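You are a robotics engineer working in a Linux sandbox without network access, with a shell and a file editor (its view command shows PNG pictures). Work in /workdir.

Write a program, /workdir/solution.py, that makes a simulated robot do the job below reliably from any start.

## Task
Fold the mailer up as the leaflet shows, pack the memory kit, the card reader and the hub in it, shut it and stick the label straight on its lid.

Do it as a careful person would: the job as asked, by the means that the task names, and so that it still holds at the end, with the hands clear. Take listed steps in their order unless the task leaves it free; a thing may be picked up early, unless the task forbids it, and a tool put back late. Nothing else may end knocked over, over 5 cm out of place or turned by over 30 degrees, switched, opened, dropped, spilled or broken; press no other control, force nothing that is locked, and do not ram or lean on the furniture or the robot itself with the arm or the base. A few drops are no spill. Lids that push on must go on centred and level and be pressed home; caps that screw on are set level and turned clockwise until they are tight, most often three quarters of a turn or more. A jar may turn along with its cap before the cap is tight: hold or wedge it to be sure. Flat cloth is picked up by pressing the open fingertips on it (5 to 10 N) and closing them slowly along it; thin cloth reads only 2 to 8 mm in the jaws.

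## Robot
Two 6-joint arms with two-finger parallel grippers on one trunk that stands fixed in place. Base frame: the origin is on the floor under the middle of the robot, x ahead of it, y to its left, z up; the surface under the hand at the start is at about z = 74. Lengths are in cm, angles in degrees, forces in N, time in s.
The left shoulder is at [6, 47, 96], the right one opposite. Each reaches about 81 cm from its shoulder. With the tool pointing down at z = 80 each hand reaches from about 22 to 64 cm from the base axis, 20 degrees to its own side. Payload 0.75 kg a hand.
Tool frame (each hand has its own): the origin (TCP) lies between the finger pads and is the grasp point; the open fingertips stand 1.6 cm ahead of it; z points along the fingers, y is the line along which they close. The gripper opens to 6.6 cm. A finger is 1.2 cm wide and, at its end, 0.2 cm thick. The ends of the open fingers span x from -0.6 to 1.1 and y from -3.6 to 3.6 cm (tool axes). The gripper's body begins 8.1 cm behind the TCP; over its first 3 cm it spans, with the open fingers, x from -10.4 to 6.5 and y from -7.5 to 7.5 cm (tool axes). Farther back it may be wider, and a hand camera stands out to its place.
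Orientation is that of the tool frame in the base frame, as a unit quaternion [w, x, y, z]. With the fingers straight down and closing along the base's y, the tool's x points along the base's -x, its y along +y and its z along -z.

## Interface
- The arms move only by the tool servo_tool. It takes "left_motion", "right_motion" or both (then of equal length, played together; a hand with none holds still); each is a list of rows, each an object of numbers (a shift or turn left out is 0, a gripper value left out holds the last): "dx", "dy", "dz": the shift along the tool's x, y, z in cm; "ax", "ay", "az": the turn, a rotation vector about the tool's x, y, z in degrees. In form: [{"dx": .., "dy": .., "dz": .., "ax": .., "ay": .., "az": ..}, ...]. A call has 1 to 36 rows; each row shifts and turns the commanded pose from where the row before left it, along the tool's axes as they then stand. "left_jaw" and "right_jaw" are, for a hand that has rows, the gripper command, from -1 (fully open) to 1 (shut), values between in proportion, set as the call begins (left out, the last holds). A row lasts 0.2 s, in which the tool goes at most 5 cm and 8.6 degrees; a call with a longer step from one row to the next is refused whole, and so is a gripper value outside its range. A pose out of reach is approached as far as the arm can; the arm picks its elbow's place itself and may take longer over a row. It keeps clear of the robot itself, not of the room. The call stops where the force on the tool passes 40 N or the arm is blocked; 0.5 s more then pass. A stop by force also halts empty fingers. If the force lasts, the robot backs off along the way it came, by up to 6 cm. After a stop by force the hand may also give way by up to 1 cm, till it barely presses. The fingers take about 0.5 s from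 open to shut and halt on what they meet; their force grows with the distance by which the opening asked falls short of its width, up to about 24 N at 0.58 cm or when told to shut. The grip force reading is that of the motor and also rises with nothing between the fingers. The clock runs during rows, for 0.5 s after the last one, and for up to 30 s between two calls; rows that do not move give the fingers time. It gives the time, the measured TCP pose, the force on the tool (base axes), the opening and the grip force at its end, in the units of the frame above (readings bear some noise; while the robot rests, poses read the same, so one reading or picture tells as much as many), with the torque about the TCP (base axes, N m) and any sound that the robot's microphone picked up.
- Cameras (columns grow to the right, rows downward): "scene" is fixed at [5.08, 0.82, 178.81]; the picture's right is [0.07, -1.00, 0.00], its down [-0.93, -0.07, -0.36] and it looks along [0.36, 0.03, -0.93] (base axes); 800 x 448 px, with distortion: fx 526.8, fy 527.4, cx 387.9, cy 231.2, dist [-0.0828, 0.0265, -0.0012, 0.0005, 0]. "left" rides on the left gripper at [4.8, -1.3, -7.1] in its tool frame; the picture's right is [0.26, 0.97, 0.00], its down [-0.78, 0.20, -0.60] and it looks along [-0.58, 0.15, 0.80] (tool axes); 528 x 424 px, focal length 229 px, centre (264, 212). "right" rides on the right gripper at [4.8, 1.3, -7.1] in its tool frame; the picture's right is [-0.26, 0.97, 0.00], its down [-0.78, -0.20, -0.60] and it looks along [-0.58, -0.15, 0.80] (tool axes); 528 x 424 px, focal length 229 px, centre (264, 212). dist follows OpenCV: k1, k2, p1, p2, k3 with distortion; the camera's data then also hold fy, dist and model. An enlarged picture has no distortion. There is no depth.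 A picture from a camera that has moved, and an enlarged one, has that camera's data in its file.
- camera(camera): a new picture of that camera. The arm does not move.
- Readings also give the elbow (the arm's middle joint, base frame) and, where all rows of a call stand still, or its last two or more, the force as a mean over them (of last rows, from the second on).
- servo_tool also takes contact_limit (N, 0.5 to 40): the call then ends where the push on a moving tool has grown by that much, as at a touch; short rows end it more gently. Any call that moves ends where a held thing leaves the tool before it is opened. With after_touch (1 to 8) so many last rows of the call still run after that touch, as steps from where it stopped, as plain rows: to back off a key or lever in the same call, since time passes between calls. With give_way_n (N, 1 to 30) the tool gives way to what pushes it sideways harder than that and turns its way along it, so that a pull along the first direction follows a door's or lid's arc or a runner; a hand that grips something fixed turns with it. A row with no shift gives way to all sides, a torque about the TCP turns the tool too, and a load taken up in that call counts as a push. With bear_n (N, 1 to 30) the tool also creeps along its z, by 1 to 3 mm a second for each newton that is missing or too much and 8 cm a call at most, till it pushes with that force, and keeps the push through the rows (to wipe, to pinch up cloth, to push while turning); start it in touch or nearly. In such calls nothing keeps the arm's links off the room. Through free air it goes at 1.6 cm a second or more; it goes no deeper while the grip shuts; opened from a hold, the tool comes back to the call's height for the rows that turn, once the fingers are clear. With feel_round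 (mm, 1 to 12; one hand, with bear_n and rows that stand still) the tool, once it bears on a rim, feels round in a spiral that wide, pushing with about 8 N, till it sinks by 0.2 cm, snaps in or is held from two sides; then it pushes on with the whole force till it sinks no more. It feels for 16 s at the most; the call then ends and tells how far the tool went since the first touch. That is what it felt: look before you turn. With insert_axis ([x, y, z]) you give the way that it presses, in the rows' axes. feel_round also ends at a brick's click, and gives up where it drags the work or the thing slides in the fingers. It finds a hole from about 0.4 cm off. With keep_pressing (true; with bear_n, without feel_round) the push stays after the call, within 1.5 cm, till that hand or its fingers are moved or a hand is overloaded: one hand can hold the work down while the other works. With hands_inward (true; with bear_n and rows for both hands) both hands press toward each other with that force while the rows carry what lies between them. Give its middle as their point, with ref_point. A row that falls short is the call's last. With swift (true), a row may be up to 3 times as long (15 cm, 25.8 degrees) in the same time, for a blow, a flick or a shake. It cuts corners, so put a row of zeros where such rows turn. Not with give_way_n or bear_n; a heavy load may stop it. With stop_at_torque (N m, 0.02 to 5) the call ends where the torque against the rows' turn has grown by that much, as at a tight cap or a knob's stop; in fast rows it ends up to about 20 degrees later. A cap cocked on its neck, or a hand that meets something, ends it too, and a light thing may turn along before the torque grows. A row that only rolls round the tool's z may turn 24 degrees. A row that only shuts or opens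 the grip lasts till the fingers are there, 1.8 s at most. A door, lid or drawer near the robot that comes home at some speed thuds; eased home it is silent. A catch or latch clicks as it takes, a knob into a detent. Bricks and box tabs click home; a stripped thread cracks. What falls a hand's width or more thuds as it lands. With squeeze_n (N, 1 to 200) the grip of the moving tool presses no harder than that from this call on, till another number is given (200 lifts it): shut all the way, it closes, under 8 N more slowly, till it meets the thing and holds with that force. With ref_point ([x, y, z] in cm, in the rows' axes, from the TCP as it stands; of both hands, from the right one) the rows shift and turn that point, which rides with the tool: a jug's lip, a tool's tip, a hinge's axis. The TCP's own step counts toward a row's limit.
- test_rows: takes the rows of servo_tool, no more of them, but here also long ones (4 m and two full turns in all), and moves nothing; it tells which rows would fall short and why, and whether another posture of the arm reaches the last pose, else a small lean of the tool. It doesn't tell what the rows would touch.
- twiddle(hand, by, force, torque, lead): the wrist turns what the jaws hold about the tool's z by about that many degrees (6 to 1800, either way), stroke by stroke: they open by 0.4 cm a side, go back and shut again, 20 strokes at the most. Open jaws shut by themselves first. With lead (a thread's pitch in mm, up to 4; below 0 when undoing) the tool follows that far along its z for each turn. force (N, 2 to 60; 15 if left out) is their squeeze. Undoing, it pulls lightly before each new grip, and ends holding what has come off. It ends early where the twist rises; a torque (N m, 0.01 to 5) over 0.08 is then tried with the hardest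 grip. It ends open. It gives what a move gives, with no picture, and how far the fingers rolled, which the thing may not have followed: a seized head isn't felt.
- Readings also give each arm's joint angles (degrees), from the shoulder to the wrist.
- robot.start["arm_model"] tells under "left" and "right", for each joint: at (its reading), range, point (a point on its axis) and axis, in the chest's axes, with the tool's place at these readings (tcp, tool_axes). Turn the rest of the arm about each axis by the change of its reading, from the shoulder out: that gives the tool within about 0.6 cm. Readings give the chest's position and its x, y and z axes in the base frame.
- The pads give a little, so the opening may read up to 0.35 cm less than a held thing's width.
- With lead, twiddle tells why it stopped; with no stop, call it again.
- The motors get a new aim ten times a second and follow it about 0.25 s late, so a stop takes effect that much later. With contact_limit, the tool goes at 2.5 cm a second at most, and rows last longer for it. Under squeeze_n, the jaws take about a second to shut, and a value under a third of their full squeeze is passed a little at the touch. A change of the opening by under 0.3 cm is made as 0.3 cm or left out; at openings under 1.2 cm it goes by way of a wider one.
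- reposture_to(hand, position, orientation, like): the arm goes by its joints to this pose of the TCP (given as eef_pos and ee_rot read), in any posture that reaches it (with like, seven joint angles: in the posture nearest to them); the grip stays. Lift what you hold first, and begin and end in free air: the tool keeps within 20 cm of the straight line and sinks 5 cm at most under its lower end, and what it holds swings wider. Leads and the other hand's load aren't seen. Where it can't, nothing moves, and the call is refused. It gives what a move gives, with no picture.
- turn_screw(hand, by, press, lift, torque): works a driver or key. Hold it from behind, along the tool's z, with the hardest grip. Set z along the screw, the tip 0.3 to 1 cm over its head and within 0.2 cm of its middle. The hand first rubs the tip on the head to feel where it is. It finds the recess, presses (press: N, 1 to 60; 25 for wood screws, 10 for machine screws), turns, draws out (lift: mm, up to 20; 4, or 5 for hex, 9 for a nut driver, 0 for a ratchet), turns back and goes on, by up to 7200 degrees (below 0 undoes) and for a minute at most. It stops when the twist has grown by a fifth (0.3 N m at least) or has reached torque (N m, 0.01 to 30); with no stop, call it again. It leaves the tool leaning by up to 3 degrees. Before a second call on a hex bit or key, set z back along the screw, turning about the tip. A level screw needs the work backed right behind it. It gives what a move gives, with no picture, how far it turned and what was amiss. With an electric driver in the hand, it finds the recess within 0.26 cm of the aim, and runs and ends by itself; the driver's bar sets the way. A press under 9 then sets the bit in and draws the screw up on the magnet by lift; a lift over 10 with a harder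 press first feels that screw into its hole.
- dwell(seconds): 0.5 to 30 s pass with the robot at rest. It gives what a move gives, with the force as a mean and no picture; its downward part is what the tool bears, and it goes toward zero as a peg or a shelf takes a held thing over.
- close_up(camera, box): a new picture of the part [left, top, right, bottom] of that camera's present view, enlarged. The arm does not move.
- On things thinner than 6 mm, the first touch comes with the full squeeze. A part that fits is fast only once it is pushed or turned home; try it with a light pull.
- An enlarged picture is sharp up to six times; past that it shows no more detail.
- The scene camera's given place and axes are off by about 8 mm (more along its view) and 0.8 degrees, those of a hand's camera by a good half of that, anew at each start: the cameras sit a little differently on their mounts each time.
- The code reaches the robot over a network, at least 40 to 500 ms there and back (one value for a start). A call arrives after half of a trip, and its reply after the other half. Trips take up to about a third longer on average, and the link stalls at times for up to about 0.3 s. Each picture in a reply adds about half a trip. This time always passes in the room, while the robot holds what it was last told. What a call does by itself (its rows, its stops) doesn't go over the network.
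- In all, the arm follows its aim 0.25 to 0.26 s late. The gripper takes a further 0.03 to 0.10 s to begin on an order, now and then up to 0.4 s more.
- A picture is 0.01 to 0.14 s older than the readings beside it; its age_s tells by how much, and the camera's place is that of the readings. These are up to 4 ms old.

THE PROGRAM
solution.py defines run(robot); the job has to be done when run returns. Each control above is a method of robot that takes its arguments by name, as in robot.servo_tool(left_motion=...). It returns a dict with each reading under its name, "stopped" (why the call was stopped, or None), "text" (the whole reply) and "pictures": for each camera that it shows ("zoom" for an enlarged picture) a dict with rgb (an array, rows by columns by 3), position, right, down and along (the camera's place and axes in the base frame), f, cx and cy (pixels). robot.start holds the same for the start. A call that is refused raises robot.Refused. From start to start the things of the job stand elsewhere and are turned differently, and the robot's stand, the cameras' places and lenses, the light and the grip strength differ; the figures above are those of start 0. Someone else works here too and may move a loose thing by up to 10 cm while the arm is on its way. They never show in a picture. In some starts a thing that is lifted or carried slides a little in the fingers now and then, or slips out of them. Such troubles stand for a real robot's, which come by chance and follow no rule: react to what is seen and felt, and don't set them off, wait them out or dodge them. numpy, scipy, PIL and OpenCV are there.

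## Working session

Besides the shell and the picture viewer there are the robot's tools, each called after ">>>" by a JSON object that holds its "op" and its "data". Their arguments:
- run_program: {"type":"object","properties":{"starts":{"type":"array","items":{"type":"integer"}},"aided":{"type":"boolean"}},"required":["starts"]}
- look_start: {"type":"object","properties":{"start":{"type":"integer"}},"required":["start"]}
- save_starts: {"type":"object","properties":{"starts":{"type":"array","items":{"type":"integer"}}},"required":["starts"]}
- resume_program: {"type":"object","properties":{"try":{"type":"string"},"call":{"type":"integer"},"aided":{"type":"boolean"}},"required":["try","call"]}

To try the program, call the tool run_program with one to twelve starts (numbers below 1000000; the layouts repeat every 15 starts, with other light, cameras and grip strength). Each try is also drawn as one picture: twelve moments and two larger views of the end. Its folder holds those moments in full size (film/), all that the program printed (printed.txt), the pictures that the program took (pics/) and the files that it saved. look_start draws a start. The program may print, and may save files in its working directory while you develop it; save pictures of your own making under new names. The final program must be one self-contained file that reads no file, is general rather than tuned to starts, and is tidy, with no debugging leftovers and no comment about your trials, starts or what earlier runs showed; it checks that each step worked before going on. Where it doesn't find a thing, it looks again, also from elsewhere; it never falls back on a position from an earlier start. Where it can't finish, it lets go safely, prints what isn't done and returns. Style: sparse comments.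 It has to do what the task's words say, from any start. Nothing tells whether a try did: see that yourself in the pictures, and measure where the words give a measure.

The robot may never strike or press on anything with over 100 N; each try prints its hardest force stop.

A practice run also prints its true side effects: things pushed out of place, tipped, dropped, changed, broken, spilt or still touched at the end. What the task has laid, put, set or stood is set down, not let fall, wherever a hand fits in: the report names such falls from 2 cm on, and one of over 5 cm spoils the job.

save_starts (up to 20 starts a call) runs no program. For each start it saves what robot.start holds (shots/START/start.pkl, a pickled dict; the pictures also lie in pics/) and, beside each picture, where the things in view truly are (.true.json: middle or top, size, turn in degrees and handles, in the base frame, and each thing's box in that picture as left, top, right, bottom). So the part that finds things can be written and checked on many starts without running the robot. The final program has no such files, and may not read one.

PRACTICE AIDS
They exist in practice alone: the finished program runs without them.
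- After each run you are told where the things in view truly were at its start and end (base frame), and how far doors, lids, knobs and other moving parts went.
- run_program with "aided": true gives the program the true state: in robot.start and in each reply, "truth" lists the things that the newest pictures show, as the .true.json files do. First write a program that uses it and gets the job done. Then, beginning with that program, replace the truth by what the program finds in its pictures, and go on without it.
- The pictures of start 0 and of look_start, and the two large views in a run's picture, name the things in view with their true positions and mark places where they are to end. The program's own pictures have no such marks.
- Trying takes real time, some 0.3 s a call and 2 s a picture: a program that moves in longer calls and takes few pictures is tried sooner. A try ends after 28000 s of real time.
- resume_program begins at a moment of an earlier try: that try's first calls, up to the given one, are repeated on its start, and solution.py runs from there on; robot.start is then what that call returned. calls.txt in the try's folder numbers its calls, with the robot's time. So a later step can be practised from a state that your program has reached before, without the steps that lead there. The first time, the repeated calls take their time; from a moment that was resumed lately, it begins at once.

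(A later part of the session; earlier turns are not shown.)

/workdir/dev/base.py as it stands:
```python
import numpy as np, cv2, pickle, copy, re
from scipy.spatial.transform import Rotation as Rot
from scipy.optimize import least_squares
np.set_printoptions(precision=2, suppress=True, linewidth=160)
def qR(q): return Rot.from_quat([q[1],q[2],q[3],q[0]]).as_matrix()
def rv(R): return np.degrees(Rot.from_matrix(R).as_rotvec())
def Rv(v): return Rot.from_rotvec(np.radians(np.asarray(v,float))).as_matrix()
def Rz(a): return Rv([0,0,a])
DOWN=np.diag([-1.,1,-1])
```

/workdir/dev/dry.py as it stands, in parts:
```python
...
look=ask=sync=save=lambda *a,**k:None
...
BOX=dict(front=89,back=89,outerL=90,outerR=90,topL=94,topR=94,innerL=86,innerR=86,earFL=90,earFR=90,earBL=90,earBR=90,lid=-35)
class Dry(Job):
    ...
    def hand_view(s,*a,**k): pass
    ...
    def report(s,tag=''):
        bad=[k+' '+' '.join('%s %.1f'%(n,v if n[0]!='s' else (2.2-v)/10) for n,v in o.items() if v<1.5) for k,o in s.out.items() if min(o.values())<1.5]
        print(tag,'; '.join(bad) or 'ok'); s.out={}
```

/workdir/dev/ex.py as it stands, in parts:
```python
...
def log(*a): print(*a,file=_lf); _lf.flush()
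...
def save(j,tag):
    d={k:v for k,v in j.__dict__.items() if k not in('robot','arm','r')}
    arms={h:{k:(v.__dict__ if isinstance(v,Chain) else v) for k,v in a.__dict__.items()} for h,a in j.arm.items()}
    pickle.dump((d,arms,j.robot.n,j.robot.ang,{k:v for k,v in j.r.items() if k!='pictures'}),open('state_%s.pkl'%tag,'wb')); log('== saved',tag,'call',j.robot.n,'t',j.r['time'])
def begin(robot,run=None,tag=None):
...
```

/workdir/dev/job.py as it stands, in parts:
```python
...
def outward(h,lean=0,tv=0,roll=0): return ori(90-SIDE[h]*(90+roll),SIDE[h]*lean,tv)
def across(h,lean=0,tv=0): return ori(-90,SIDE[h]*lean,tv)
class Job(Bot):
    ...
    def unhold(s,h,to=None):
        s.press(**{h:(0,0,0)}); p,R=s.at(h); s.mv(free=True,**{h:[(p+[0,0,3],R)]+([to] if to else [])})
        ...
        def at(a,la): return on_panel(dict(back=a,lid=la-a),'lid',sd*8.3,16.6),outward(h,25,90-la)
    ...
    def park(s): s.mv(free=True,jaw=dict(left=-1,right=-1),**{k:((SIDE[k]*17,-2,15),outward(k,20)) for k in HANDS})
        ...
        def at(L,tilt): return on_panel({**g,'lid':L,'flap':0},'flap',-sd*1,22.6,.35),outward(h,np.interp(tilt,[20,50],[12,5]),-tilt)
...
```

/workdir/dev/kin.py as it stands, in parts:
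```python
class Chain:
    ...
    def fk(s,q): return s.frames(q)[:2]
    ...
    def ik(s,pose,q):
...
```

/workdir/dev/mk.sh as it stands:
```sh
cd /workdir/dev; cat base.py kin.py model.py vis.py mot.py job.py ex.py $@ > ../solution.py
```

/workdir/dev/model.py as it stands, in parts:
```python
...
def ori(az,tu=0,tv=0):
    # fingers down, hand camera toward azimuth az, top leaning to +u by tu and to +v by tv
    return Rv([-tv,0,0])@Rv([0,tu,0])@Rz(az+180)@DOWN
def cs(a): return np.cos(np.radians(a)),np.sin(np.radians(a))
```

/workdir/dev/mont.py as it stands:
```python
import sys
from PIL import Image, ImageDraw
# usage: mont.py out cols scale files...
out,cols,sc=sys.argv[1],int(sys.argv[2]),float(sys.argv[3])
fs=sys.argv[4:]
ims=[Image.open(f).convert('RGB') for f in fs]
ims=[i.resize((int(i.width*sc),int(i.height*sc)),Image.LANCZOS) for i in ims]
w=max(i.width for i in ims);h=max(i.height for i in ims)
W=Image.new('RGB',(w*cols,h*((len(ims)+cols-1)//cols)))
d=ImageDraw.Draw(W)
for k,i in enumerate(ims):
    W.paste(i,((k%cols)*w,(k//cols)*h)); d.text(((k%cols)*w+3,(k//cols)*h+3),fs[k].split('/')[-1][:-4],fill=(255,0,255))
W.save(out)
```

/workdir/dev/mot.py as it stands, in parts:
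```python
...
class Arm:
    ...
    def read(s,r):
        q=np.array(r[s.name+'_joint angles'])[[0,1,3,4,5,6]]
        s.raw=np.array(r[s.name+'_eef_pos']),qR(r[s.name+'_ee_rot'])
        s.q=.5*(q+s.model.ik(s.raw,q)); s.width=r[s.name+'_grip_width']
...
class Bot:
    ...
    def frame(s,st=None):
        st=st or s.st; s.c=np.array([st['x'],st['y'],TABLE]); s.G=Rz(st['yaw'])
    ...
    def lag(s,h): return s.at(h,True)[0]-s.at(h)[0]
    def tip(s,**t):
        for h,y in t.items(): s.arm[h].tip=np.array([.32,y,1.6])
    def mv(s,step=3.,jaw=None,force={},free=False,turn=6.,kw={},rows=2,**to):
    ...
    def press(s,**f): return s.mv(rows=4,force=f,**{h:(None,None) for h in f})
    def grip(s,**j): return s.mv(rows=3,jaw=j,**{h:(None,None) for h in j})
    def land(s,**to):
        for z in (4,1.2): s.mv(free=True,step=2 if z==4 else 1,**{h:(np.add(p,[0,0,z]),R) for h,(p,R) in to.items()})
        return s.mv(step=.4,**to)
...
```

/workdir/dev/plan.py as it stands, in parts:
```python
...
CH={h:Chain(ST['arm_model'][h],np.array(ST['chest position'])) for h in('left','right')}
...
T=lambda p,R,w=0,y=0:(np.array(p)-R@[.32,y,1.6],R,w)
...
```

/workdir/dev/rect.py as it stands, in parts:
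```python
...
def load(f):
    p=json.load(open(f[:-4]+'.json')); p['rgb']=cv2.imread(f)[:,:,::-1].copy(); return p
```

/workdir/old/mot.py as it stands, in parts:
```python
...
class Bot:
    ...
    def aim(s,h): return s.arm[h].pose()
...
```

View /tmp/a.png

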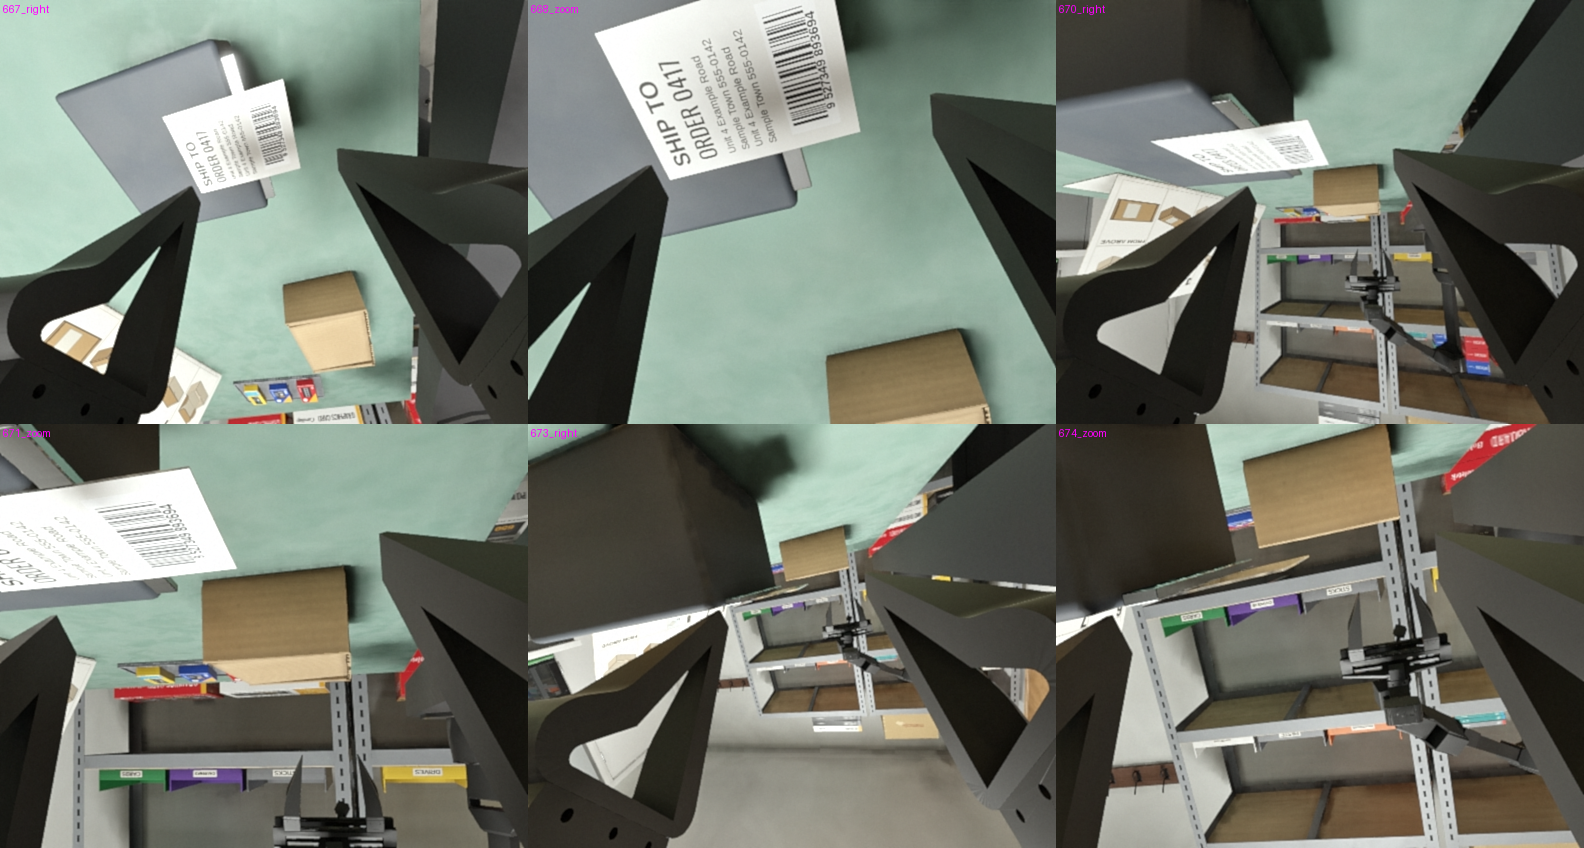

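```bash
cd /workdir; python - <<'E'
import re
t=open('runs/064_start3/log.txt').read()
for x in eval(t.strip().split('\n')[-1]):
    if 'label' in x['name']: print(x)
E
cat > dev/lay2.py <<'E'
import json,glob
LAY={}
for s in range(15):
    LAY[s]={}
    for f in glob.glob(f'/workdir/shots/{s}/pics/*.true.json'):
        d=json.load(open(f))
        for t in (d if isinstance(d,list) else d['things']): LAY[s][t['name']]=t
E
python - <<'E'
exec(open('/workdir/dev/plan.py').read()); exec(open('/workdir/dev/lay2.py').read())
C=CH['right']; print(C.range.T, C.at)
g=lambda s,n:(LAY[s][n]['centre'][:2],LAY[s][n]['yaw']) if n in LAY[s] else None
for s in LAY: print(s,g(s,'mailer'),g(s,'label'),g(s,'label feeder'),g(s,'order tray'))
def pinch(psi,th,flip):
    z=np.array([cs(psi)[0]*cs(th)[0],cs(psi)[1]*cs(th)[0],-cs(th)[1]]); x=np.array([-cs(psi)[1],cs(psi)[0],0])*flip
    return np.c_[x,np.cross(z,x),z]
def best(p,R):
    b=(-99,None)
    for q0 in ([0,0,60,0,40,0],[0,0,60,80,60,0],[0,0,60,-80,60,0],[0,0,60,0,-30,90],[0,0,60,0,-30,-90],[0,0,60,80,60,-150],[0,0,60,-80,60,150]):
        q=C.ik((p,R),np.array(q0,float)); P,Q=C.fk(q); e=np.linalg.norm(P-p)+np.linalg.norm(rv(Q.T@R))/10
        m=np.minimum(q-C.range[:,0],C.range[:,1]-q).min() if e<.05 else -e
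        if m>b[0]: b=(m,q)
    return b
for psi in (90,115,135,160,180):
  for th in (20,35,50,65):
    out=[]
    for s in LAY:
        if not g(s,'label'): continue
        c,yaw=g(s,'label'); G=Rz(yaw); R=G@pinch(psi,th,1); p=np.r_[c,81.5]+G@[0 if psi<100 else 2,-3,0]-R@[.32,0,1.6]
        out.append(best(p,R)[0])
    G=Rz(-90); R=G@pinch(psi,th,1); p=np.r_[36,4,81.5]+G@[0 if psi<100 else 2,-3,0]-R@[.32,0,1.6]; b=best(p,R)
    print(psi,th,np.round(out).astype(int),'place',round(b[0]),b[1].round())
E
```

```text
{'name': 'label', 'centre': [32.9, -32.3, 81.5], 'size': [6.0, 8.0, 0.0], 'yaw': -95.0, 'tilt': 0, 'foot_top_z': [81.4, 81.6]}
{'name': 'label feeder', 'centre': [37.1, -32.7, 77.7], 'size': [12.0, 11.8, 7.5], 'yaw': -95.0, 'tilt': 0, 'foot_top_z': [74.0, 81.5]}
[[-175. -104.    2. -175. -105. -175.]
 [ 175.   70.  178.  175.  126.  175.]] [56.61 39.16 42.56  0.05 99.71 56.11]
0 ([33.1, 8.8], -71.0) ([46.4, -39.5], -59.0) None ([48.6, 37.1], 67.0)
1 ([36.8, 7.6], -113.0) ([43.1, -29.7], -119.0) None ([49.6, 39.4], 92.0)
2 ([32.4, 0.1], -95.0) ([35.8, -39.3], -52.0) None ([36.6, 41.2], 102.0)
3 ([35.4, 11.3], -87.0) ([32.9, -32.3], -95.0) None ([52.9, 40.9], 82.0)
4 ([37.6, 14.1], -63.0) ([43.4, -23.0], -122.0) None ([36.7, 55.5], -125.0)
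5 ([34.3, 8.9], -129.0) ([45.6, -25.7], -100.0) None None
6 ([32.5, 14.2], -88.0) ([34.1, -28.1], -103.0) None ([47.0, 48.5], -117.0)
7 ([36.1, 14.9], -90.0) ([38.8, -26.5], -66.0) None None
8 ([37.3, -8.7], -109.0) ([42.3, -41.3], -69.0) None ([53.2, 28.8], 172.0)
9 ([37.5, 1.9], -61.0) ([40.6, -34.0], -92.0) None None
10 ([33.6, -12.5], -66.0) ([45.1, -41.2], -72.0) None None
11 ([38.1, -1.3], -87.0) ([47.0, -33.7], -108.0) None ([55.2, 42.5], 132.0)
12 ([38.7, 5.8], -56.0) ([45.8, -33.6], -78.0) None ([38.3, 44.7], -101.0)
13 ([41.7, 14.4], -57.0) ([39.1, -28.4], -52.0) None ([54.3, 50.7], -75.0)
14 ([33.7, -0.5], -118.0) ([43.1, -30.4], -96.0) None ([45.1, 41.7], 44.0)
90 20 [30 35 16 22 28 36 36 20 19 23 22 38 26 19 34] place 15 [ 82.  55.  74. 101. -72.  37.]
90 35 [32 44 15 20 36 45 35 22 20 24 25 44 29 21 35] place 20 [ 80.  50.  75. 116. -63.  25.]
90 50 [38 50 20 23 42 51 36 30 27 30 32 48 36 29 40] place 23 [ 75.  47.  72. 134. -60.   9.]
90 65 [48 33 27 29 28 32 39 40 37 38 42 33 47 39 35] place 22 [ 71.  47.  65. 153. -62.  -8.]
115 20 [36 33 36  6 37 32 17 24 35 16 37 28 30 34 22] place 27 [ 78.  43. 104.  69. -53.  57.]
115 35 [45 34 34  6 46 35 17 25 34 17 38 30 32 34 24] place 33 [ 75.  37. 101.  89. -39.  36.]
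115 50 [51 39 34 13 51 42 22 32 38 25 41 38 39 38 32] place 35 [ 71.  35.  94. 124. -34.  -0.]
115 65 [54 36 37 23 33 48 31 41 44 35 48 48 48 45 43] place 27 [ 67.  37.  83. -25.  43. 148.]
135 20 [31 24 36  8 35 31  9 36 36 23 35 27 38 36 25] place 31 [ 69.  39. 115.  32. -46.  75.]
135 35 [39 26 46  7 37 34 11 35 46 23 45 30 43 46 27] place 37 [ 68.  33. 111.  50. -24.  56.]
135 50 [46 34 44 14 44 41 19 39 48 29 51 38 46 48 34] place 39 [ 66.  31. 102. 123. -16. -18.]
135 65 [50 44 43 23 30 52 29 46 50 38 55 48 53 51 44] place 35 [ 64.  35.  88. -14.  34. 119.]
160 20 [22 25 30 21 30 38 17 35 29 39 28 39 32 30 39] place 32 [ 56.  38. 116. -19. -45.  99.]
160 35 [31 28 40 19 33 42 17 44 39 37 37 40 41 39 39] place 38 [ 57.  32. 112. -32. -21. 112.]
160 50 [38 35 49 22 41 48 22 52 47 39 44 45 47 46 42] place 39 [ 58.  31. 102.  47.  11.  34.]
160 65 [44 45 52 28 52 54 31 53 53 44 50 53 51 52 49] place 36 [59. 34. 89.  9. 33. 73.]
180 20 [14 36 25 34 36 34 29 29 23 35 21 35 26 23 35] place 29 [ 46.  41. 108. -58. -50. 118.]
180 35 [24 36 35 32 38 43 28 38 32 45 30 44 34 32 44] place 34 [ 49.  36. 104. -79. -33. 140.]
180 50 [32 41 45 31 45 49 30 46 41 50 39 50 41 41 51] place 36 [52. 34. 97. 57. 28.  5.]
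180 65 [40 49 53 34 54 51 36 51 49 51 46 53 47 48 55] place 33 [56. 37. 84. 22. 40. 41.]
```

```bash
cd /workdir; cat >> dev/job.py <<'E'
    def take_label(s,label,h='right',pitch=35):
        s.frame(label); s.tip(**{h:0}); R=ori(0,0,pitch-90)@Rz(0); p=np.array([0,-2.9,7.5])
        s.mv(free=True,jaw={h:1-2.6/3.3},**{h:[((0,-3,20),outward(h)),(p-R[:,2]*5+[0,1,3],R),(p-R[:,2]*3.5,R)]})
        s.mv(step=.5,**{h:(p,R)}); s.hand_view(h); s.mv(rows=3,jaw={h:1-1.3/3.3},**{h:(p,R)}); s.grip(**{h:1}); s.hand_view(h); log('label',s.arm[h].width,s.lag(h))
        for a in(20,40,60,80):
            c,n=cs(a); s.mv(step=.5,**{h:((0,-2.9+a/40*(1-c)*2,7.5+a/10*n),R)}); s.hand_view(h); log(a,s.lag(h),tr(s,'label'))
E
cat > /tmp/t.py <<'E'
exec(open('/workdir/dev/dry.py').read()); exec(open('/workdir/dev/lay2.py').read())
tr=lambda *a:None
for s in LAY:
    j=Dry(x=34,y=4,yaw=-90,**BOX); j.park(); j.out={}; t=LAY[s]['label']
    j.take_label(dict(x=t['centre'][0],y=t['centre'][1],yaw=t['yaw'])); q=j.arm['right'].aim.round()
    j.frame(); j.mv(right=[((0,-3,16),None),((0,-3,14),ori(0,0,-55)),((0,-3,7.2),ori(0,0,-60))]); j.report(f'{s} {q} {j.arm["right"].aim.round()}')
E
python /tmp/t.py
```

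```text
0 [  -3.    3.  140.  114.   30. -173.] [  83.   52.   74.  112.  -68. -150.] take_label:233 lim right5 -1.0; take_label:234 lim right5 -1.0; take_label:236 lim right5 -1.0; <module>:6 short right 6.6 lim right5 -1.0 plat right -1.5 lim right3 -1.0 jump right -26.4
1 [ 49.  15. 122. -71.  58.  37.] [ 83.  68.   4. -83. 120. -89.] <module>:6 short right 24.2 lim right1 -1.0 jump right -36.9
2 [ -10.  -12.  158.  103.   38. -173.] [  83.   52.   74.  112.  -68. -150.] take_label:233 plat right -0.3 lim right5 -1.0; take_label:234 lim right5 -1.0 plat right -0.3; take_label:236 lim right5 -1.0 plat right 1.5; <module>:6 short right 6.9 lim right5 -1.0 plat right -1.5 lim right3 -1.0 jump right -95.6
3 [ 59.  -7. 153. -87.  48.  46.] [ 83.  52.  73. -68.  68.  30.] take_label:233 plat right -1.5; take_label:234 plat right -1.5; take_label:236 plat right -1.5; <module>:6 plat right -1.5
4 [ 56.  24. 106. -63.  67.  34.] [ 83.  68.   4. -83. 120. -89.] <module>:6 short right 24.2 lim right1 -1.0 jump right -28.0
5 [ 47.  14. 123. -84.  44.  34.] [ 83.  52.  73. -68.  68.  30.] <module>:6 plat right -1.5
6 [ 64.   3. 140. -76.  55.  44.] [ 83.  52.  73. -68.  68.  30.] take_label:233 plat right -1.5; take_label:234 plat right -1.5; take_label:236 plat right -1.5; <module>:6 plat right -1.5
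7 [  39.   -3.  148. -146.   22.   67.] [ 83.  52.  73. -68.  68.  30.] take_label:233 plat right -0.3 jump right -38.1; take_label:234 plat right -0.2; take_label:236 plat right 1.0; <module>:6 plat right -1.5
8 [  -1.   -6.  151.  135.   25. -173.] [  83.   52.   74.  112.  -68. -150.] take_label:233 lim right5 -1.0 jump right -29.3; take_label:234 lim right5 -1.0; take_label:236 lim right5 -1.0; <module>:6 short right 10.0 lim right5 -1.0 plat right -1.5 lim right3 -1.0 jump right -32.7
9 [  39.   -2.  147. -108.   34.   48.] [ 83.  52.  73. -68.  68.  30.] take_label:233 plat right 0.2; take_label:234 plat right 0.3; <module>:6 plat right -1.5
10 [   2.   -2.  146.  144.   22. -173.] [  83.   52.   74.  112.  -68. -150.] take_label:233 lim right5 -1.0 jump right -35.4; take_label:234 lim right5 -1.0; take_label:236 lim right5 -1.0; <module>:6 short right 10.9 lim right5 -1.0 plat right -1.5 lim right3 -1.0 jump right -93.0
11 [ 37.  11. 128. -88.  43.  37.] [ 83.  52.  73. -68.  68.  30.] <module>:6 plat right -1.5
12 [  24.    2.  141. -150.   20.   69.] [ 83.  52.  73. -68.  68.  30.] take_label:233 jump right -42.3; <module>:6 plat right -1.5
13 [  23.   -4.  149.  147.   23. -173.] [  83.   52.   74.  112.  -68. -150.] take_label:233 lim right5 -1.0 jump right -37.2; take_label:234 lim right5 -1.0; take_label:236 lim right5 -1.0; <module>:6 short right 8.0 lim right5 -1.0 plat right -1.5 lim right3 -1.0 jump right -81.9
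14 [ 43.   5. 136. -96.  39.  41.] [ 83.  52.  73. -68.  68.  30.] <module>:6 plat right -1.5
```

```bash
cd /workdir; python - <<'E'
s=open('dev/job.py').read()
i=s.index("    def take_label(s")
s=s[:i]+'''    def take_label(s,label,h='right',pitch=20,turn=-10):
        s.frame(label); s.tip(**{h:0}); R=Rz(turn)@across(h,90-pitch); p=np.array([1.6,-3.1,7.5]); back=R[:,2]*[1,1,0]
        s.mv(free=True,jaw={h:1-2.6/3.3},**{h:[((0,-3,20),across(h,20)),(p-back*3+[0,0,8],R),(p-back*4.5+[0,-1,0],R)]})
        s.mv(step=.5,**{h:(p,R)}); s.hand_view(h); s.mv(rows=3,jaw={h:1-1.3/3.3},**{h:(p,R)}); s.grip(**{h:1}); s.hand_view(h); log('label',s.arm[h].width,s.lag(h))
        for v,z in((0,1),(.5,3),(1,5),(1,8)):
            s.mv(step=.4,**{h:(p+[0,v,z],R)}); s.hand_view(h); log(z,s.lag(h),tr(s,'label'))
        s.frame(); return p,R
'''
open('dev/job.py','w').write(s)
E
cat > /tmp/t.py <<'E'
exec(open('/workdir/dev/dry.py').read()); exec(open('/workdir/dev/lay2.py').read())
tr=lambda *a:None
for s in LAY:
    j=Dry(x=34,y=4,yaw=-90,**BOX); j.park(); j.out={}; t=LAY[s]['label']
    p,R=j.take_label(dict(x=t['centre'][0],y=t['centre'][1],yaw=t['yaw'])); q=j.arm['right'].aim.round()
    j.mv(right=[(p+[1.6,0,7],R),(p+[1.6,0,0],R)]); j.report(f'{s} {q} {j.arm["right"].aim.round()}')
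E
python /tmp/t.py
cat > dev/e22.py <<'E'
def run(robot):
    j=s=begin(robot,'063','shut')
    p,R=s.take_label(dict(x=32.9,y=-32.3,yaw=-95)); s.carrying=True
    s.mv(free=True,step=2,right=(p+[1.6,0,5],R),left=((-2,0,17),outward('left',15))); s.hand_view('left'); s.hand_view('right'); look(s,'',at=(0,0,9),size=20); log(tr(s,'label'))
    save(s,'label')
E
sh dev/mk.sh e22.py
```

```text
0 [-16.  42.  83.  51. 105. -48.] [ 52.  37. 118. 144.  49. -75.] ok
1 [  3.   9. 149. 122.  57. -70.] [ 52.  37. 118. 144.  49. -75.] ok
2 [-18.  31. 106.  42. 102. -61.] [ 52.  37. 118. 144.  49. -75.] ok
3 [-18.   8. 151.  80.  72. -68.] [ 52.  37. 118. 144.  49. -75.] take_label:233 plat right -0.0; take_label:234 plat right 0.1
4 [ 22.  10. 146. 147.  50. -77.] [ 52.  37. 118. 144.  49. -75.] take_label:233 jump right -28.6
5 [  2.  18. 130.  98.  62. -57.] [ 52.  37. 118. 144.  49. -75.] ok
6 [ -3.   5. 156. 102.  65. -71.] [ 52.  37. 118. 144.  49. -75.] take_label:233 plat right -0.4; take_label:234 plat right -0.1
7 [ -2.  26. 116.  65.  84. -54.] [ 52.  37. 118. 144.  49. -75.] ok
8 [-23.  33. 102.  52.  97. -54.] [ 52.  37. 118. 144.  49. -75.] ok
9 [-16.  17. 132.  76.  75. -59.] [ 52.  37. 118. 144.  49. -75.] ok
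10 [-22.  35.  98.  55.  96. -50.] [ 52.  37. 118. 144.  49. -75.] ok
11 [-11.  18. 132.  94.  64. -58.] [ 52.  37. 118. 144.  49. -75.] ok
12 [-13.  30. 108.  66.  85. -49.] [ 52.  37. 118. 144.  49. -75.] ok
13 [ -2.  32. 103.  55.  95. -52.] [ 52.  37. 118. 144.  49. -75.] ok
14 [ -8.  18. 132.  86.  69. -58.] [ 52.  37. 118. 144.  49. -75.] ok
```

>>> {"op": "resume_program", "data": {"try": "runs/063_start3", "call": 596, "aided": true}}

```text
start 3: the program ran to its end; ended at 898 s after 18 calls; force stops 0; side effects: post label is still touched; picture: runs/065_start3/film.png
truly, at the start (base frame, cm): mailer middle [35.4, 11.3, 74.1], turned -87.0 degrees; memory kit middle [45.4, 42.0, 75.2], turned 82.0 degrees; mailer inside top [35.8, 11.3, 74.3], turned -87.0 degrees; card reader middle [52.9, 40.9, 75.2], turned 82.0 degrees; hub middle [60.5, 39.9, 75.2], turned 82.0 degrees; label middle [32.9, -32.3, 81.5], turned -95.0 degrees; mailer right outer wall middle [35.9, -1.3, 74.1], turned to -0.0 degrees (shut 90.0, open 0.0); mailer right wall top middle [36.1, -4.8, 74.1], turned to 0.0 degrees (shut 90.0, open 0.0); mailer right inner wall middle [36.2, -8.4, 74.1], turned to 0.0 degrees (shut 90.0, open 0.0); mailer right front ear middle [27.4, -0.4, 74.1], turned to -0.0 degrees (shut 90.0, open 0.0); mailer right back ear middle [44.4, 0.3, 74.1], turned to 0.0 degrees (shut 90.0, open 0.0); mailer left inner wall middle [34.5, 31.0, 74.1], turned to 0.0 degrees (shut 90.0, open 0.0); mailer left wall top middle [34.6, 27.5, 74.1], turned to 0.0 degrees (shut 90.0, open 0.0); order tray middle [52.9, 40.9, 74.4], turned 82.0 degrees; mailer left back ear middle [43.3, 23.1, 74.1], turned to 0.0 degrees (shut 90.0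, open 0.0); mailer front wall middle [26.7, 10.9, 74.1], turned to 0.0 degrees (shut 90.0, open 0.0)
truly, at the end (base frame, cm): mailer middle [32.1, 3.5, 74.1], turned -91.0 degrees; memory kit middle [45.4, 42.0, 75.2], turned 82.0 degrees; card reader middle [52.9, 40.9, 75.2], turned 82.0 degrees; hub middle [60.5, 39.9, 75.2], turned 82.0 degrees; label middle [32.0, 1.3, 85.0], turned -90.0 degrees; mailer right wall top middle [31.9, -5.5, 80.6], turned to 93.5 degrees (shut 90.0, open 0.0); mailer lid middle [32.1, 3.5, 80.4], turned to 91.3 degrees (shut 90.0, open 0.0); mailer right lid wing middle [32.1, -4.5, 78.0], turned to 94.1 degrees (shut 90.0, open 0.0); mailer right front ear middle [28.9, -5.4, 77.3], turned to 89.5 degrees (shut 90.0, open 0.0); mailer right inner wall middle [31.9, -5.1, 77.4], turned to 85.8 degrees (shut 90.0, open 0.0); mailer right outer wall middle [31.9, -5.9, 77.4], turned to 89.6 degrees (shut 90.0, open 0.0); mailer front wall middle [26.7, 3.6, 77.4], turned to 89.2 degrees (shut 90.0, open 0.0); mailer tuck flap middle [27.0, 3.6, 77.3], turned to 88.3 degrees (shut 90.0, open 0.0); mailer back wall middle [37.5, 3.4, 77.4], turned to 91.2 degrees (shut 90.0, open 0.0); mailer left wall top middle [32.3, 12.5, 80.6], turned to 93.6 degrees (shut 90.0, open 0.0); mailer left lid wing middle [32.4, 11.5, 78.0], turned to 95.0 degrees (shut 90.0, open 0.0)
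truly, parts that move: mailer right outer wall turns from 90 (shut) to 0 (open) degrees: -0 at the start, -0 to 89.6 on the way, 89.6 at the end; mailer right wall top turns from 90 (shut) to 0 (open) degrees: 0 at the start, 0 to 93.5 on the way, 93.5 at the end; mailer right inner wall turns from 90 (shut) to 0 (open) degrees: 0 at the start, 0 to 85.8 on the way, 85.8 at the end; mailer right front ear turns from 90 (shut) to 0 (open) degrees: -0 at the start, -0 to 89.5 on the way, 89.5 at the end; mailer right back ear turns from 90 (shut) to 0 (open) degrees: 0 at the start, 0 to 0 on the way, 0 at the end; mailer left inner wall turns from 90 (shut) to 0 (open) degrees: 0 at the start, 0 to 85.7 on the way, 85.7 at the end; mailer left wall top turns from 90 (shut) to 0 (open) degrees: 0 at the start, 0 to 93.6 on the way, 93.6 at the end; mailer left back ear turns from 90 (shut) to 0 (open) degrees: 0 at the start, 0 to 0 on the way, 0 at the end
```

```bash
cd /workdir; cat $(ls -d runs/* | sort | tail -1)/log.txt | cut -c1-220; d=$(ls -d runs/* | sort | tail -1); python dev/mont.py /tmp/a.png 3 .9 $(ls $d/pics/*.png | tail -9)
```

```text
label 0.0 [-0.08  0.17  0.29]
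1 [-0.14 -0.05  0.09] {'name': 'label', 'centre': [32.6, -32.3, 82.3], 'size': [6.0, 8.0, 0.0], 'yaw': -94.0, 'tilt': 11, 'foot_top_z': [81.5, 83.1]}
3 [-0.12 -0.09  0.12] {'name': 'label', 'centre': [33.0, -32.6, 83.4], 'size': [6.0, 8.0, 0.0], 'yaw': -93.0, 'tilt': 27, 'foot_top_z': [81.7, 85.2]}
5 [-0.06  0.06  0.12] {'name': 'label', 'centre': [33.6, -32.7, 85.4], 'size': [6.0, 8.0, 0.0], 'yaw': -93.0, 'tilt': 27, 'foot_top_z': [83.7, 87.2]}
8 [-0.16 -0.36 -0.03] {'name': 'label', 'centre': [33.2, -32.5, 88.3], 'size': [6.0, 8.0, 0.0], 'yaw': -93.0, 'tilt': 27, 'foot_top_z': [86.6, 90.0]}
 t896.9 ([32.1, 3.5, 74.1], -91.0, 0) innerL=86 topL=94 outerL=90 earFL=90 earBL=90 innerR=86 topR=94 front=89 outerR=90 earFR=90 earBR=89 back=91 wingL=95 lid=91 wingR=94 flap=88 | l[-0.  -0.1  0. ] F[-7. -4. -1.] r[ 0.
{'name': 'label', 'centre': [32.0, 1.3, 85.0], 'size': [6.0, 8.0, 0.0], 'yaw': -90.0, 'tilt': 27, 'foot_top_z': [83.2, 86.8]}
== saved label call 614 t 896.9
```

View /tmp/a.png

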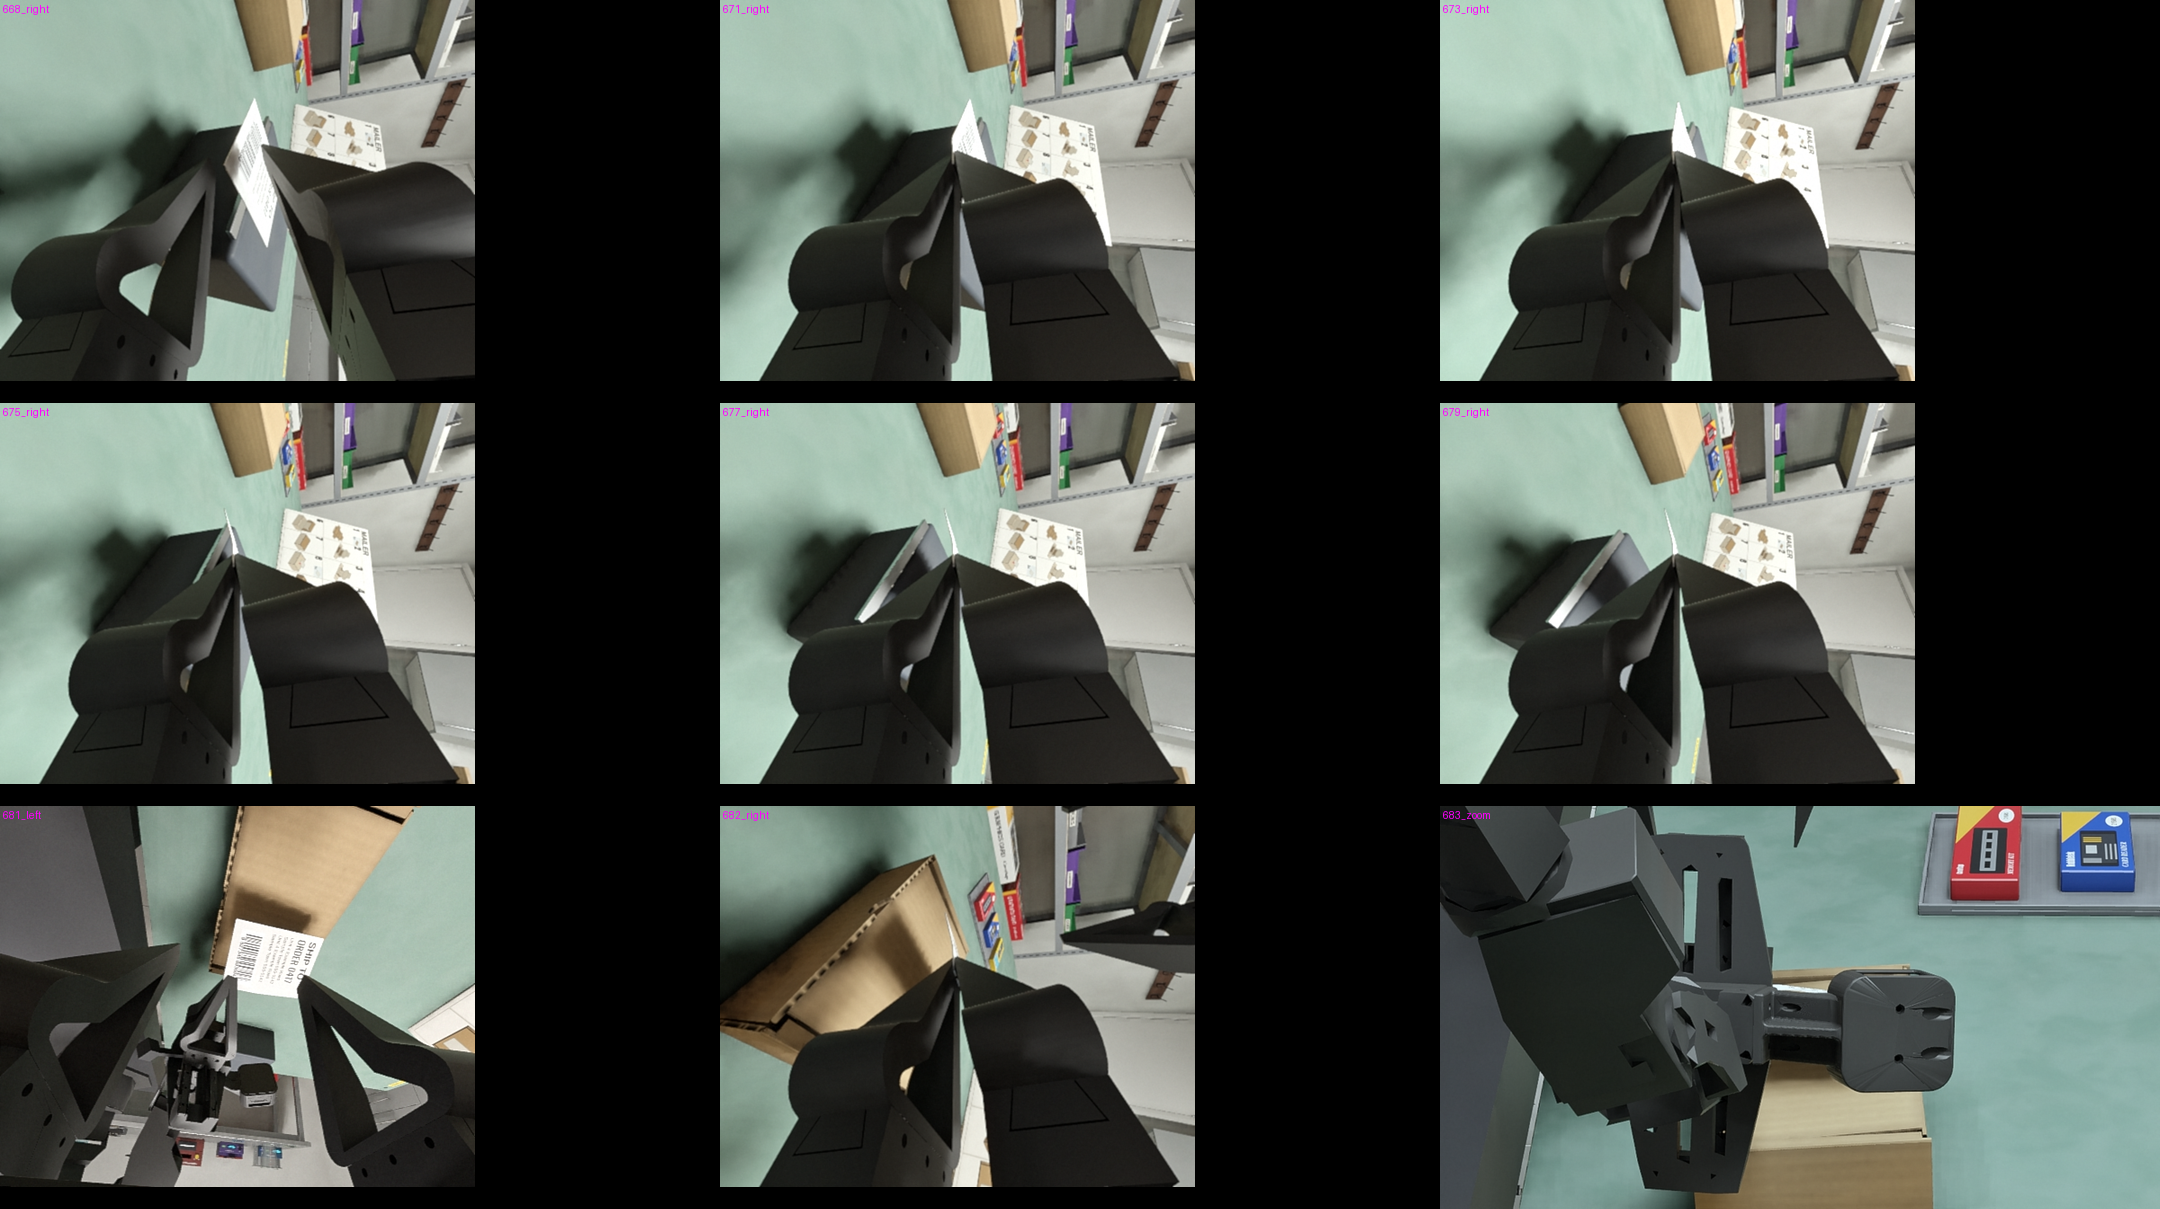

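```bash
cd /workdir; cat > dev/e23.py <<'E'
def run(robot):
    j=s=begin(robot,'065','label'); h,o='right','left'; s.st.update(x=32.1,y=3.5,yaw=-91); s.frame()
    R=Rz(-10)@across(h,70); c=np.array([1.,0,6.65]); p=c+[1.6,-3.1,0]
    def see(t): s.hand_view(o); log(t,s.lag(h),s.lag(o),{k:v for k,v in (tr(s,'label') or {}).items() if k in('centre','yaw','tilt','foot_top_z')},tr(s,'mailer') and tr(s,'mailer')['centre'])
    s.mv(step=.5,right=(p+[-.4,0,2.6],R)); see('near')
    s.mv(step=.2,right=(p+[-.3,0,1.6],R)); see('1.6'); s.mv(step=.2,right=(p+[0,0,.6],R)); see('.6')
    Q=outward(o,25); s.tip(left=0); s.mv(free=True,jaw={o:1-3/3.3},left=(c+[-2,1.5,5],Q)); s.land(left=(c+[-2,1.5,0],Q)); s.press(left=(0,0,-8)); see('pinned')
    s.carrying=False; s.mv(rows=5,jaw={h:1-1.3/3.3},right=(p+[0,0,1.1],R)); see('open'); s.hand_view(h)
    s.mv(step=.3,right=(p+[0,0,1.1]-R[:,2]*2,R)); see('out2'); s.hand_view(h); s.mv(step=.5,right=(p+[0,0,1.1]-R[:,2]*6,R)); see('out6'); s.hand_view(h)
    s.mv(free=True,right=[(p+[8,0,6],R),((18,-2,16),across(h,30))])
    for u,w in((0,2),(0,6.4),(2.2,6.4),(2.2,2),(-2.2,6.4),(-2.2,2)):
        s.mv(step=1,force={o:(0,0,0)},left=(s.at(o)[0]+[0,0,1.5],None)); s.mv(rows=3,jaw={o:1-w/3.3},left=(c+[u,0,1.5],Q)); s.mv(step=.4,force={o:(0,0,-8)},left=(c+[u,0,0],Q)); s.press(left=(0,0,-8))
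    see('pressed'); s.unhold(o); s.mv(free=True,jaw={o:-1},left=((-2,0,15),outward(o,10))); see('end'); s.robot.dwell(seconds=10); see('end'); log(tr(s,'label'))
E
sh dev/mk.sh e23.py
```

```text
(no output)
```

>>> {"op": "resume_program", "data": {"try": "runs/065_start3", "call": 614, "aided": true}}

```text
start 3: the program ran to its end; ended at 974 s after 53 calls; force stops 0; side effects: none; picture: runs/066_start3/film.png
truly, at the start (base frame, cm): mailer middle [35.4, 11.3, 74.1], turned -87.0 degrees; memory kit middle [45.4, 42.0, 75.2], turned 82.0 degrees; mailer inside top [35.8, 11.3, 74.3], turned -87.0 degrees; card reader middle [52.9, 40.9, 75.2], turned 82.0 degrees; hub middle [60.5, 39.9, 75.2], turned 82.0 degrees; label middle [32.9, -32.3, 81.5], turned -95.0 degrees; mailer right outer wall middle [35.9, -1.3, 74.1], turned to -0.0 degrees (shut 90.0, open 0.0); mailer right wall top middle [36.1, -4.8, 74.1], turned to 0.0 degrees (shut 90.0, open 0.0); mailer right inner wall middle [36.2, -8.4, 74.1], turned to 0.0 degrees (shut 90.0, open 0.0); mailer right front ear middle [27.4, -0.4, 74.1], turned to -0.0 degrees (shut 90.0, open 0.0); mailer right back ear middle [44.4, 0.3, 74.1], turned to 0.0 degrees (shut 90.0, open 0.0); mailer left inner wall middle [34.5, 31.0, 74.1], turned to 0.0 degrees (shut 90.0, open 0.0); mailer left wall top middle [34.6, 27.5, 74.1], turned to 0.0 degrees (shut 90.0, open 0.0); order tray middle [52.9, 40.9, 74.4], turned 82.0 degrees; mailer left back ear middle [43.3, 23.1, 74.1], turned to 0.0 degrees (shut 90.0, open 0.0); mailer front wall middle [26.7, 10.9, 74.1], turned to 0.0 degrees (shut 90.0, open 0.0)
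truly, at the end (base frame, cm): mailer middle [32.6, 3.1, 74.1], turned -91.0 degrees; memory kit middle [45.4, 42.0, 75.2], turned 82.0 degrees; card reader middle [52.9, 40.9, 75.2], turned 82.0 degrees; hub middle [60.5, 39.9, 75.2], turned 82.0 degrees; label middle [32.7, 1.8, 80.6], turned -91.0 degrees; mailer lid middle [32.6, 3.1, 80.4], turned to 91.5 degrees (shut 90.0, open 0.0); mailer left wall top middle [32.8, 12.1, 80.6], turned to 93.6 degrees (shut 90.0, open 0.0); mailer left lid wing middle [32.9, 11.1, 78.0], turned to 95.0 degrees (shut 90.0, open 0.0); mailer tuck flap middle [27.5, 3.2, 77.3], turned to 88.1 degrees (shut 90.0, open 0.0); mailer front wall middle [27.2, 3.2, 77.4], turned to 89.4 degrees (shut 90.0, open 0.0); mailer back wall middle [37.9, 3.0, 77.4], turned to 91.0 degrees (shut 90.0, open 0.0); mailer right wall top middle [32.4, -5.9, 80.6], turned to 93.5 degrees (shut 90.0, open 0.0); mailer left inner wall middle [32.8, 11.7, 77.4], turned to 85.8 degrees (shut 90.0, open 0.0); mailer left outer wall middle [32.8, 12.4, 77.4], turned to 89.6 degrees (shut 90.0, open 0.0); mailer right lid wing middle [32.6, -4.9, 78.0], turned to 94.1 degrees (shut 90.0, open 0.0); mailer right inner wall middle [32.4, -5.5, 77.4], turned to 85.9 degrees (shut 90.0, open 0.0)
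truly, parts that move: mailer right outer wall turns from 90 (shut) to 0 (open) degrees: -0 at the start, -0 to 89.6 on the way, 89.6 at the end; mailer right wall top turns from 90 (shut) to 0 (open) degrees: 0 at the start, 0 to 93.5 on the way, 93.5 at the end; mailer right inner wall turns from 90 (shut) to 0 (open) degrees: 0 at the start, 0 to 85.9 on the way, 85.9 at the end; mailer right front ear turns from 90 (shut) to 0 (open) degrees: -0 at the start, -0 to 89.5 on the way, 89.5 at the end; mailer right back ear turns from 90 (shut) to 0 (open) degrees: 0 at the start, 0 to 0 on the way, 0 at the end; mailer left inner wall turns from 90 (shut) to 0 (open) degrees: 0 at the start, 0 to 85.8 on the way, 85.8 at the end; mailer left wall top turns from 90 (shut) to 0 (open) degrees: 0 at the start, 0 to 93.6 on the way, 93.6 at the end; mailer left back ear turns from 90 (shut) to 0 (open) degrees: 0 at the start, 0 to 0 on the way, 0 at the end
```

```bash
cd /workdir; cat $(ls -d runs/* | sort | tail -1)/log.txt | cut -c1-220; d=$(ls -d runs/* | sort | tail -1); python dev/mont.py /tmp/a.png 4 .6 $(ls $d/pics/*.png | tail -12 | sed -n '2,3p;4,9p;10p;12p' | head -8) 
```

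```text
near [0.06 0.12 0.09] [ 0.05 -0.07  0.05] {'centre': [32.1, 2.4, 82.2], 'yaw': -90.0, 'tilt': 23, 'foot_top_z': [80.7, 83.7]} [32.1, 3.5, 74.1]
1.6 [-0.1  -0.18  0.1 ] [ 0.06 -0.07  0.05] {'centre': [31.9, 2.6, 81.7], 'yaw': -90.0, 'tilt': 16, 'foot_top_z': [80.6, 82.7]} None
.6 [-0.04  0.15  0.1 ] [ 0.09 -0.04  0.09] {'centre': [32.2, 2.2, 81.1], 'yaw': -91.0, 'tilt': 5, 'foot_top_z': [80.5, 81.7]} None
pinned [-0.02  0.21  0.08] [0.06 0.16 0.31] {'centre': [32.3, 2.2, 81.2], 'yaw': -91.0, 'tilt': 3, 'foot_top_z': [80.6, 81.7]} None
open [-0.01  0.17  0.21] [0.08 0.13 0.26] {'centre': [32.3, 2.2, 81.2], 'yaw': -91.0, 'tilt': 3, 'foot_top_z': [80.5, 81.9]} None
out2 [ 0.02 -0.17 -0.01] [0.06 0.11 0.28] {'centre': [32.2, 2.2, 80.7], 'yaw': -91.0, 'tilt': 3, 'foot_top_z': [80.5, 80.8]} [32.1, 3.5, 74.1]
out6 [-0.03 -0.1  -0.1 ] [0.06 0.11 0.28] {'centre': [32.2, 2.2, 80.7], 'yaw': -91.0, 'tilt': 3, 'foot_top_z': [80.5, 80.8]} [32.1, 3.5, 74.1]
pressed [-0.3   0.24  0.66] [-0.1  -0.13  0.07] {'centre': [32.6, 1.8, 80.6], 'yaw': -91.0, 'tilt': 3, 'foot_top_z': [80.4, 80.8]} None
end [-0.33  0.2   0.67] [ 0.07 -0.15  0.1 ] {'centre': [32.7, 1.8, 80.6], 'yaw': -91.0, 'tilt': 3, 'foot_top_z': [80.4, 80.8]} [32.6, 3.1, 74.1]
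end [-0.33  0.2   0.67] [ 0.07 -0.15  0.1 ] {'centre': [32.7, 1.8, 80.6], 'yaw': -91.0, 'tilt': 3, 'foot_top_z': [80.4, 80.8]} [32.6, 3.1, 74.1]
{'name': 'label', 'centre': [32.7, 1.8, 80.6], 'size': [6.0, 8.0, 0.0], 'yaw': -91.0, 'tilt': 3, 'foot_top_z': [80.4, 80.8]}
```

View /tmp/a.png

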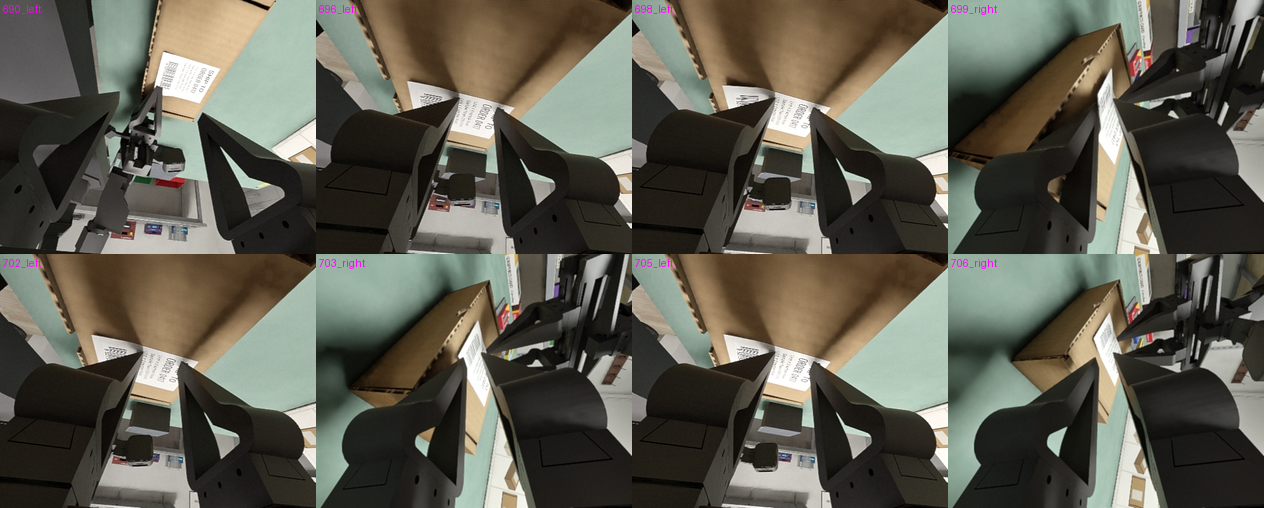

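```bash
cd /workdir; for s in 1 2 4 6; do grep -E "find" runs/055_start$s/log.txt | cut -c1-150|sed 's/np.float64//g'; done; python dev/mont.py /tmp/a.png 2 .9 $(for s in 1 2 4 6; do ls runs/055_start$s/film/*.png | tail -1; done)
```

```text
find {'x': (38.8), 'y': (6.6), 'yaw': (-93.5)} 464 595
find {'x': (37.9), 'y': (5.5), 'yaw': (-89.5)} 464 600
find {'x': (38.5), 'y': (6.8), 'yaw': (-86.6)} 449 601
find {'x': (38.0), 'y': (6.5), 'yaw': (-92.1)} 446 601
```

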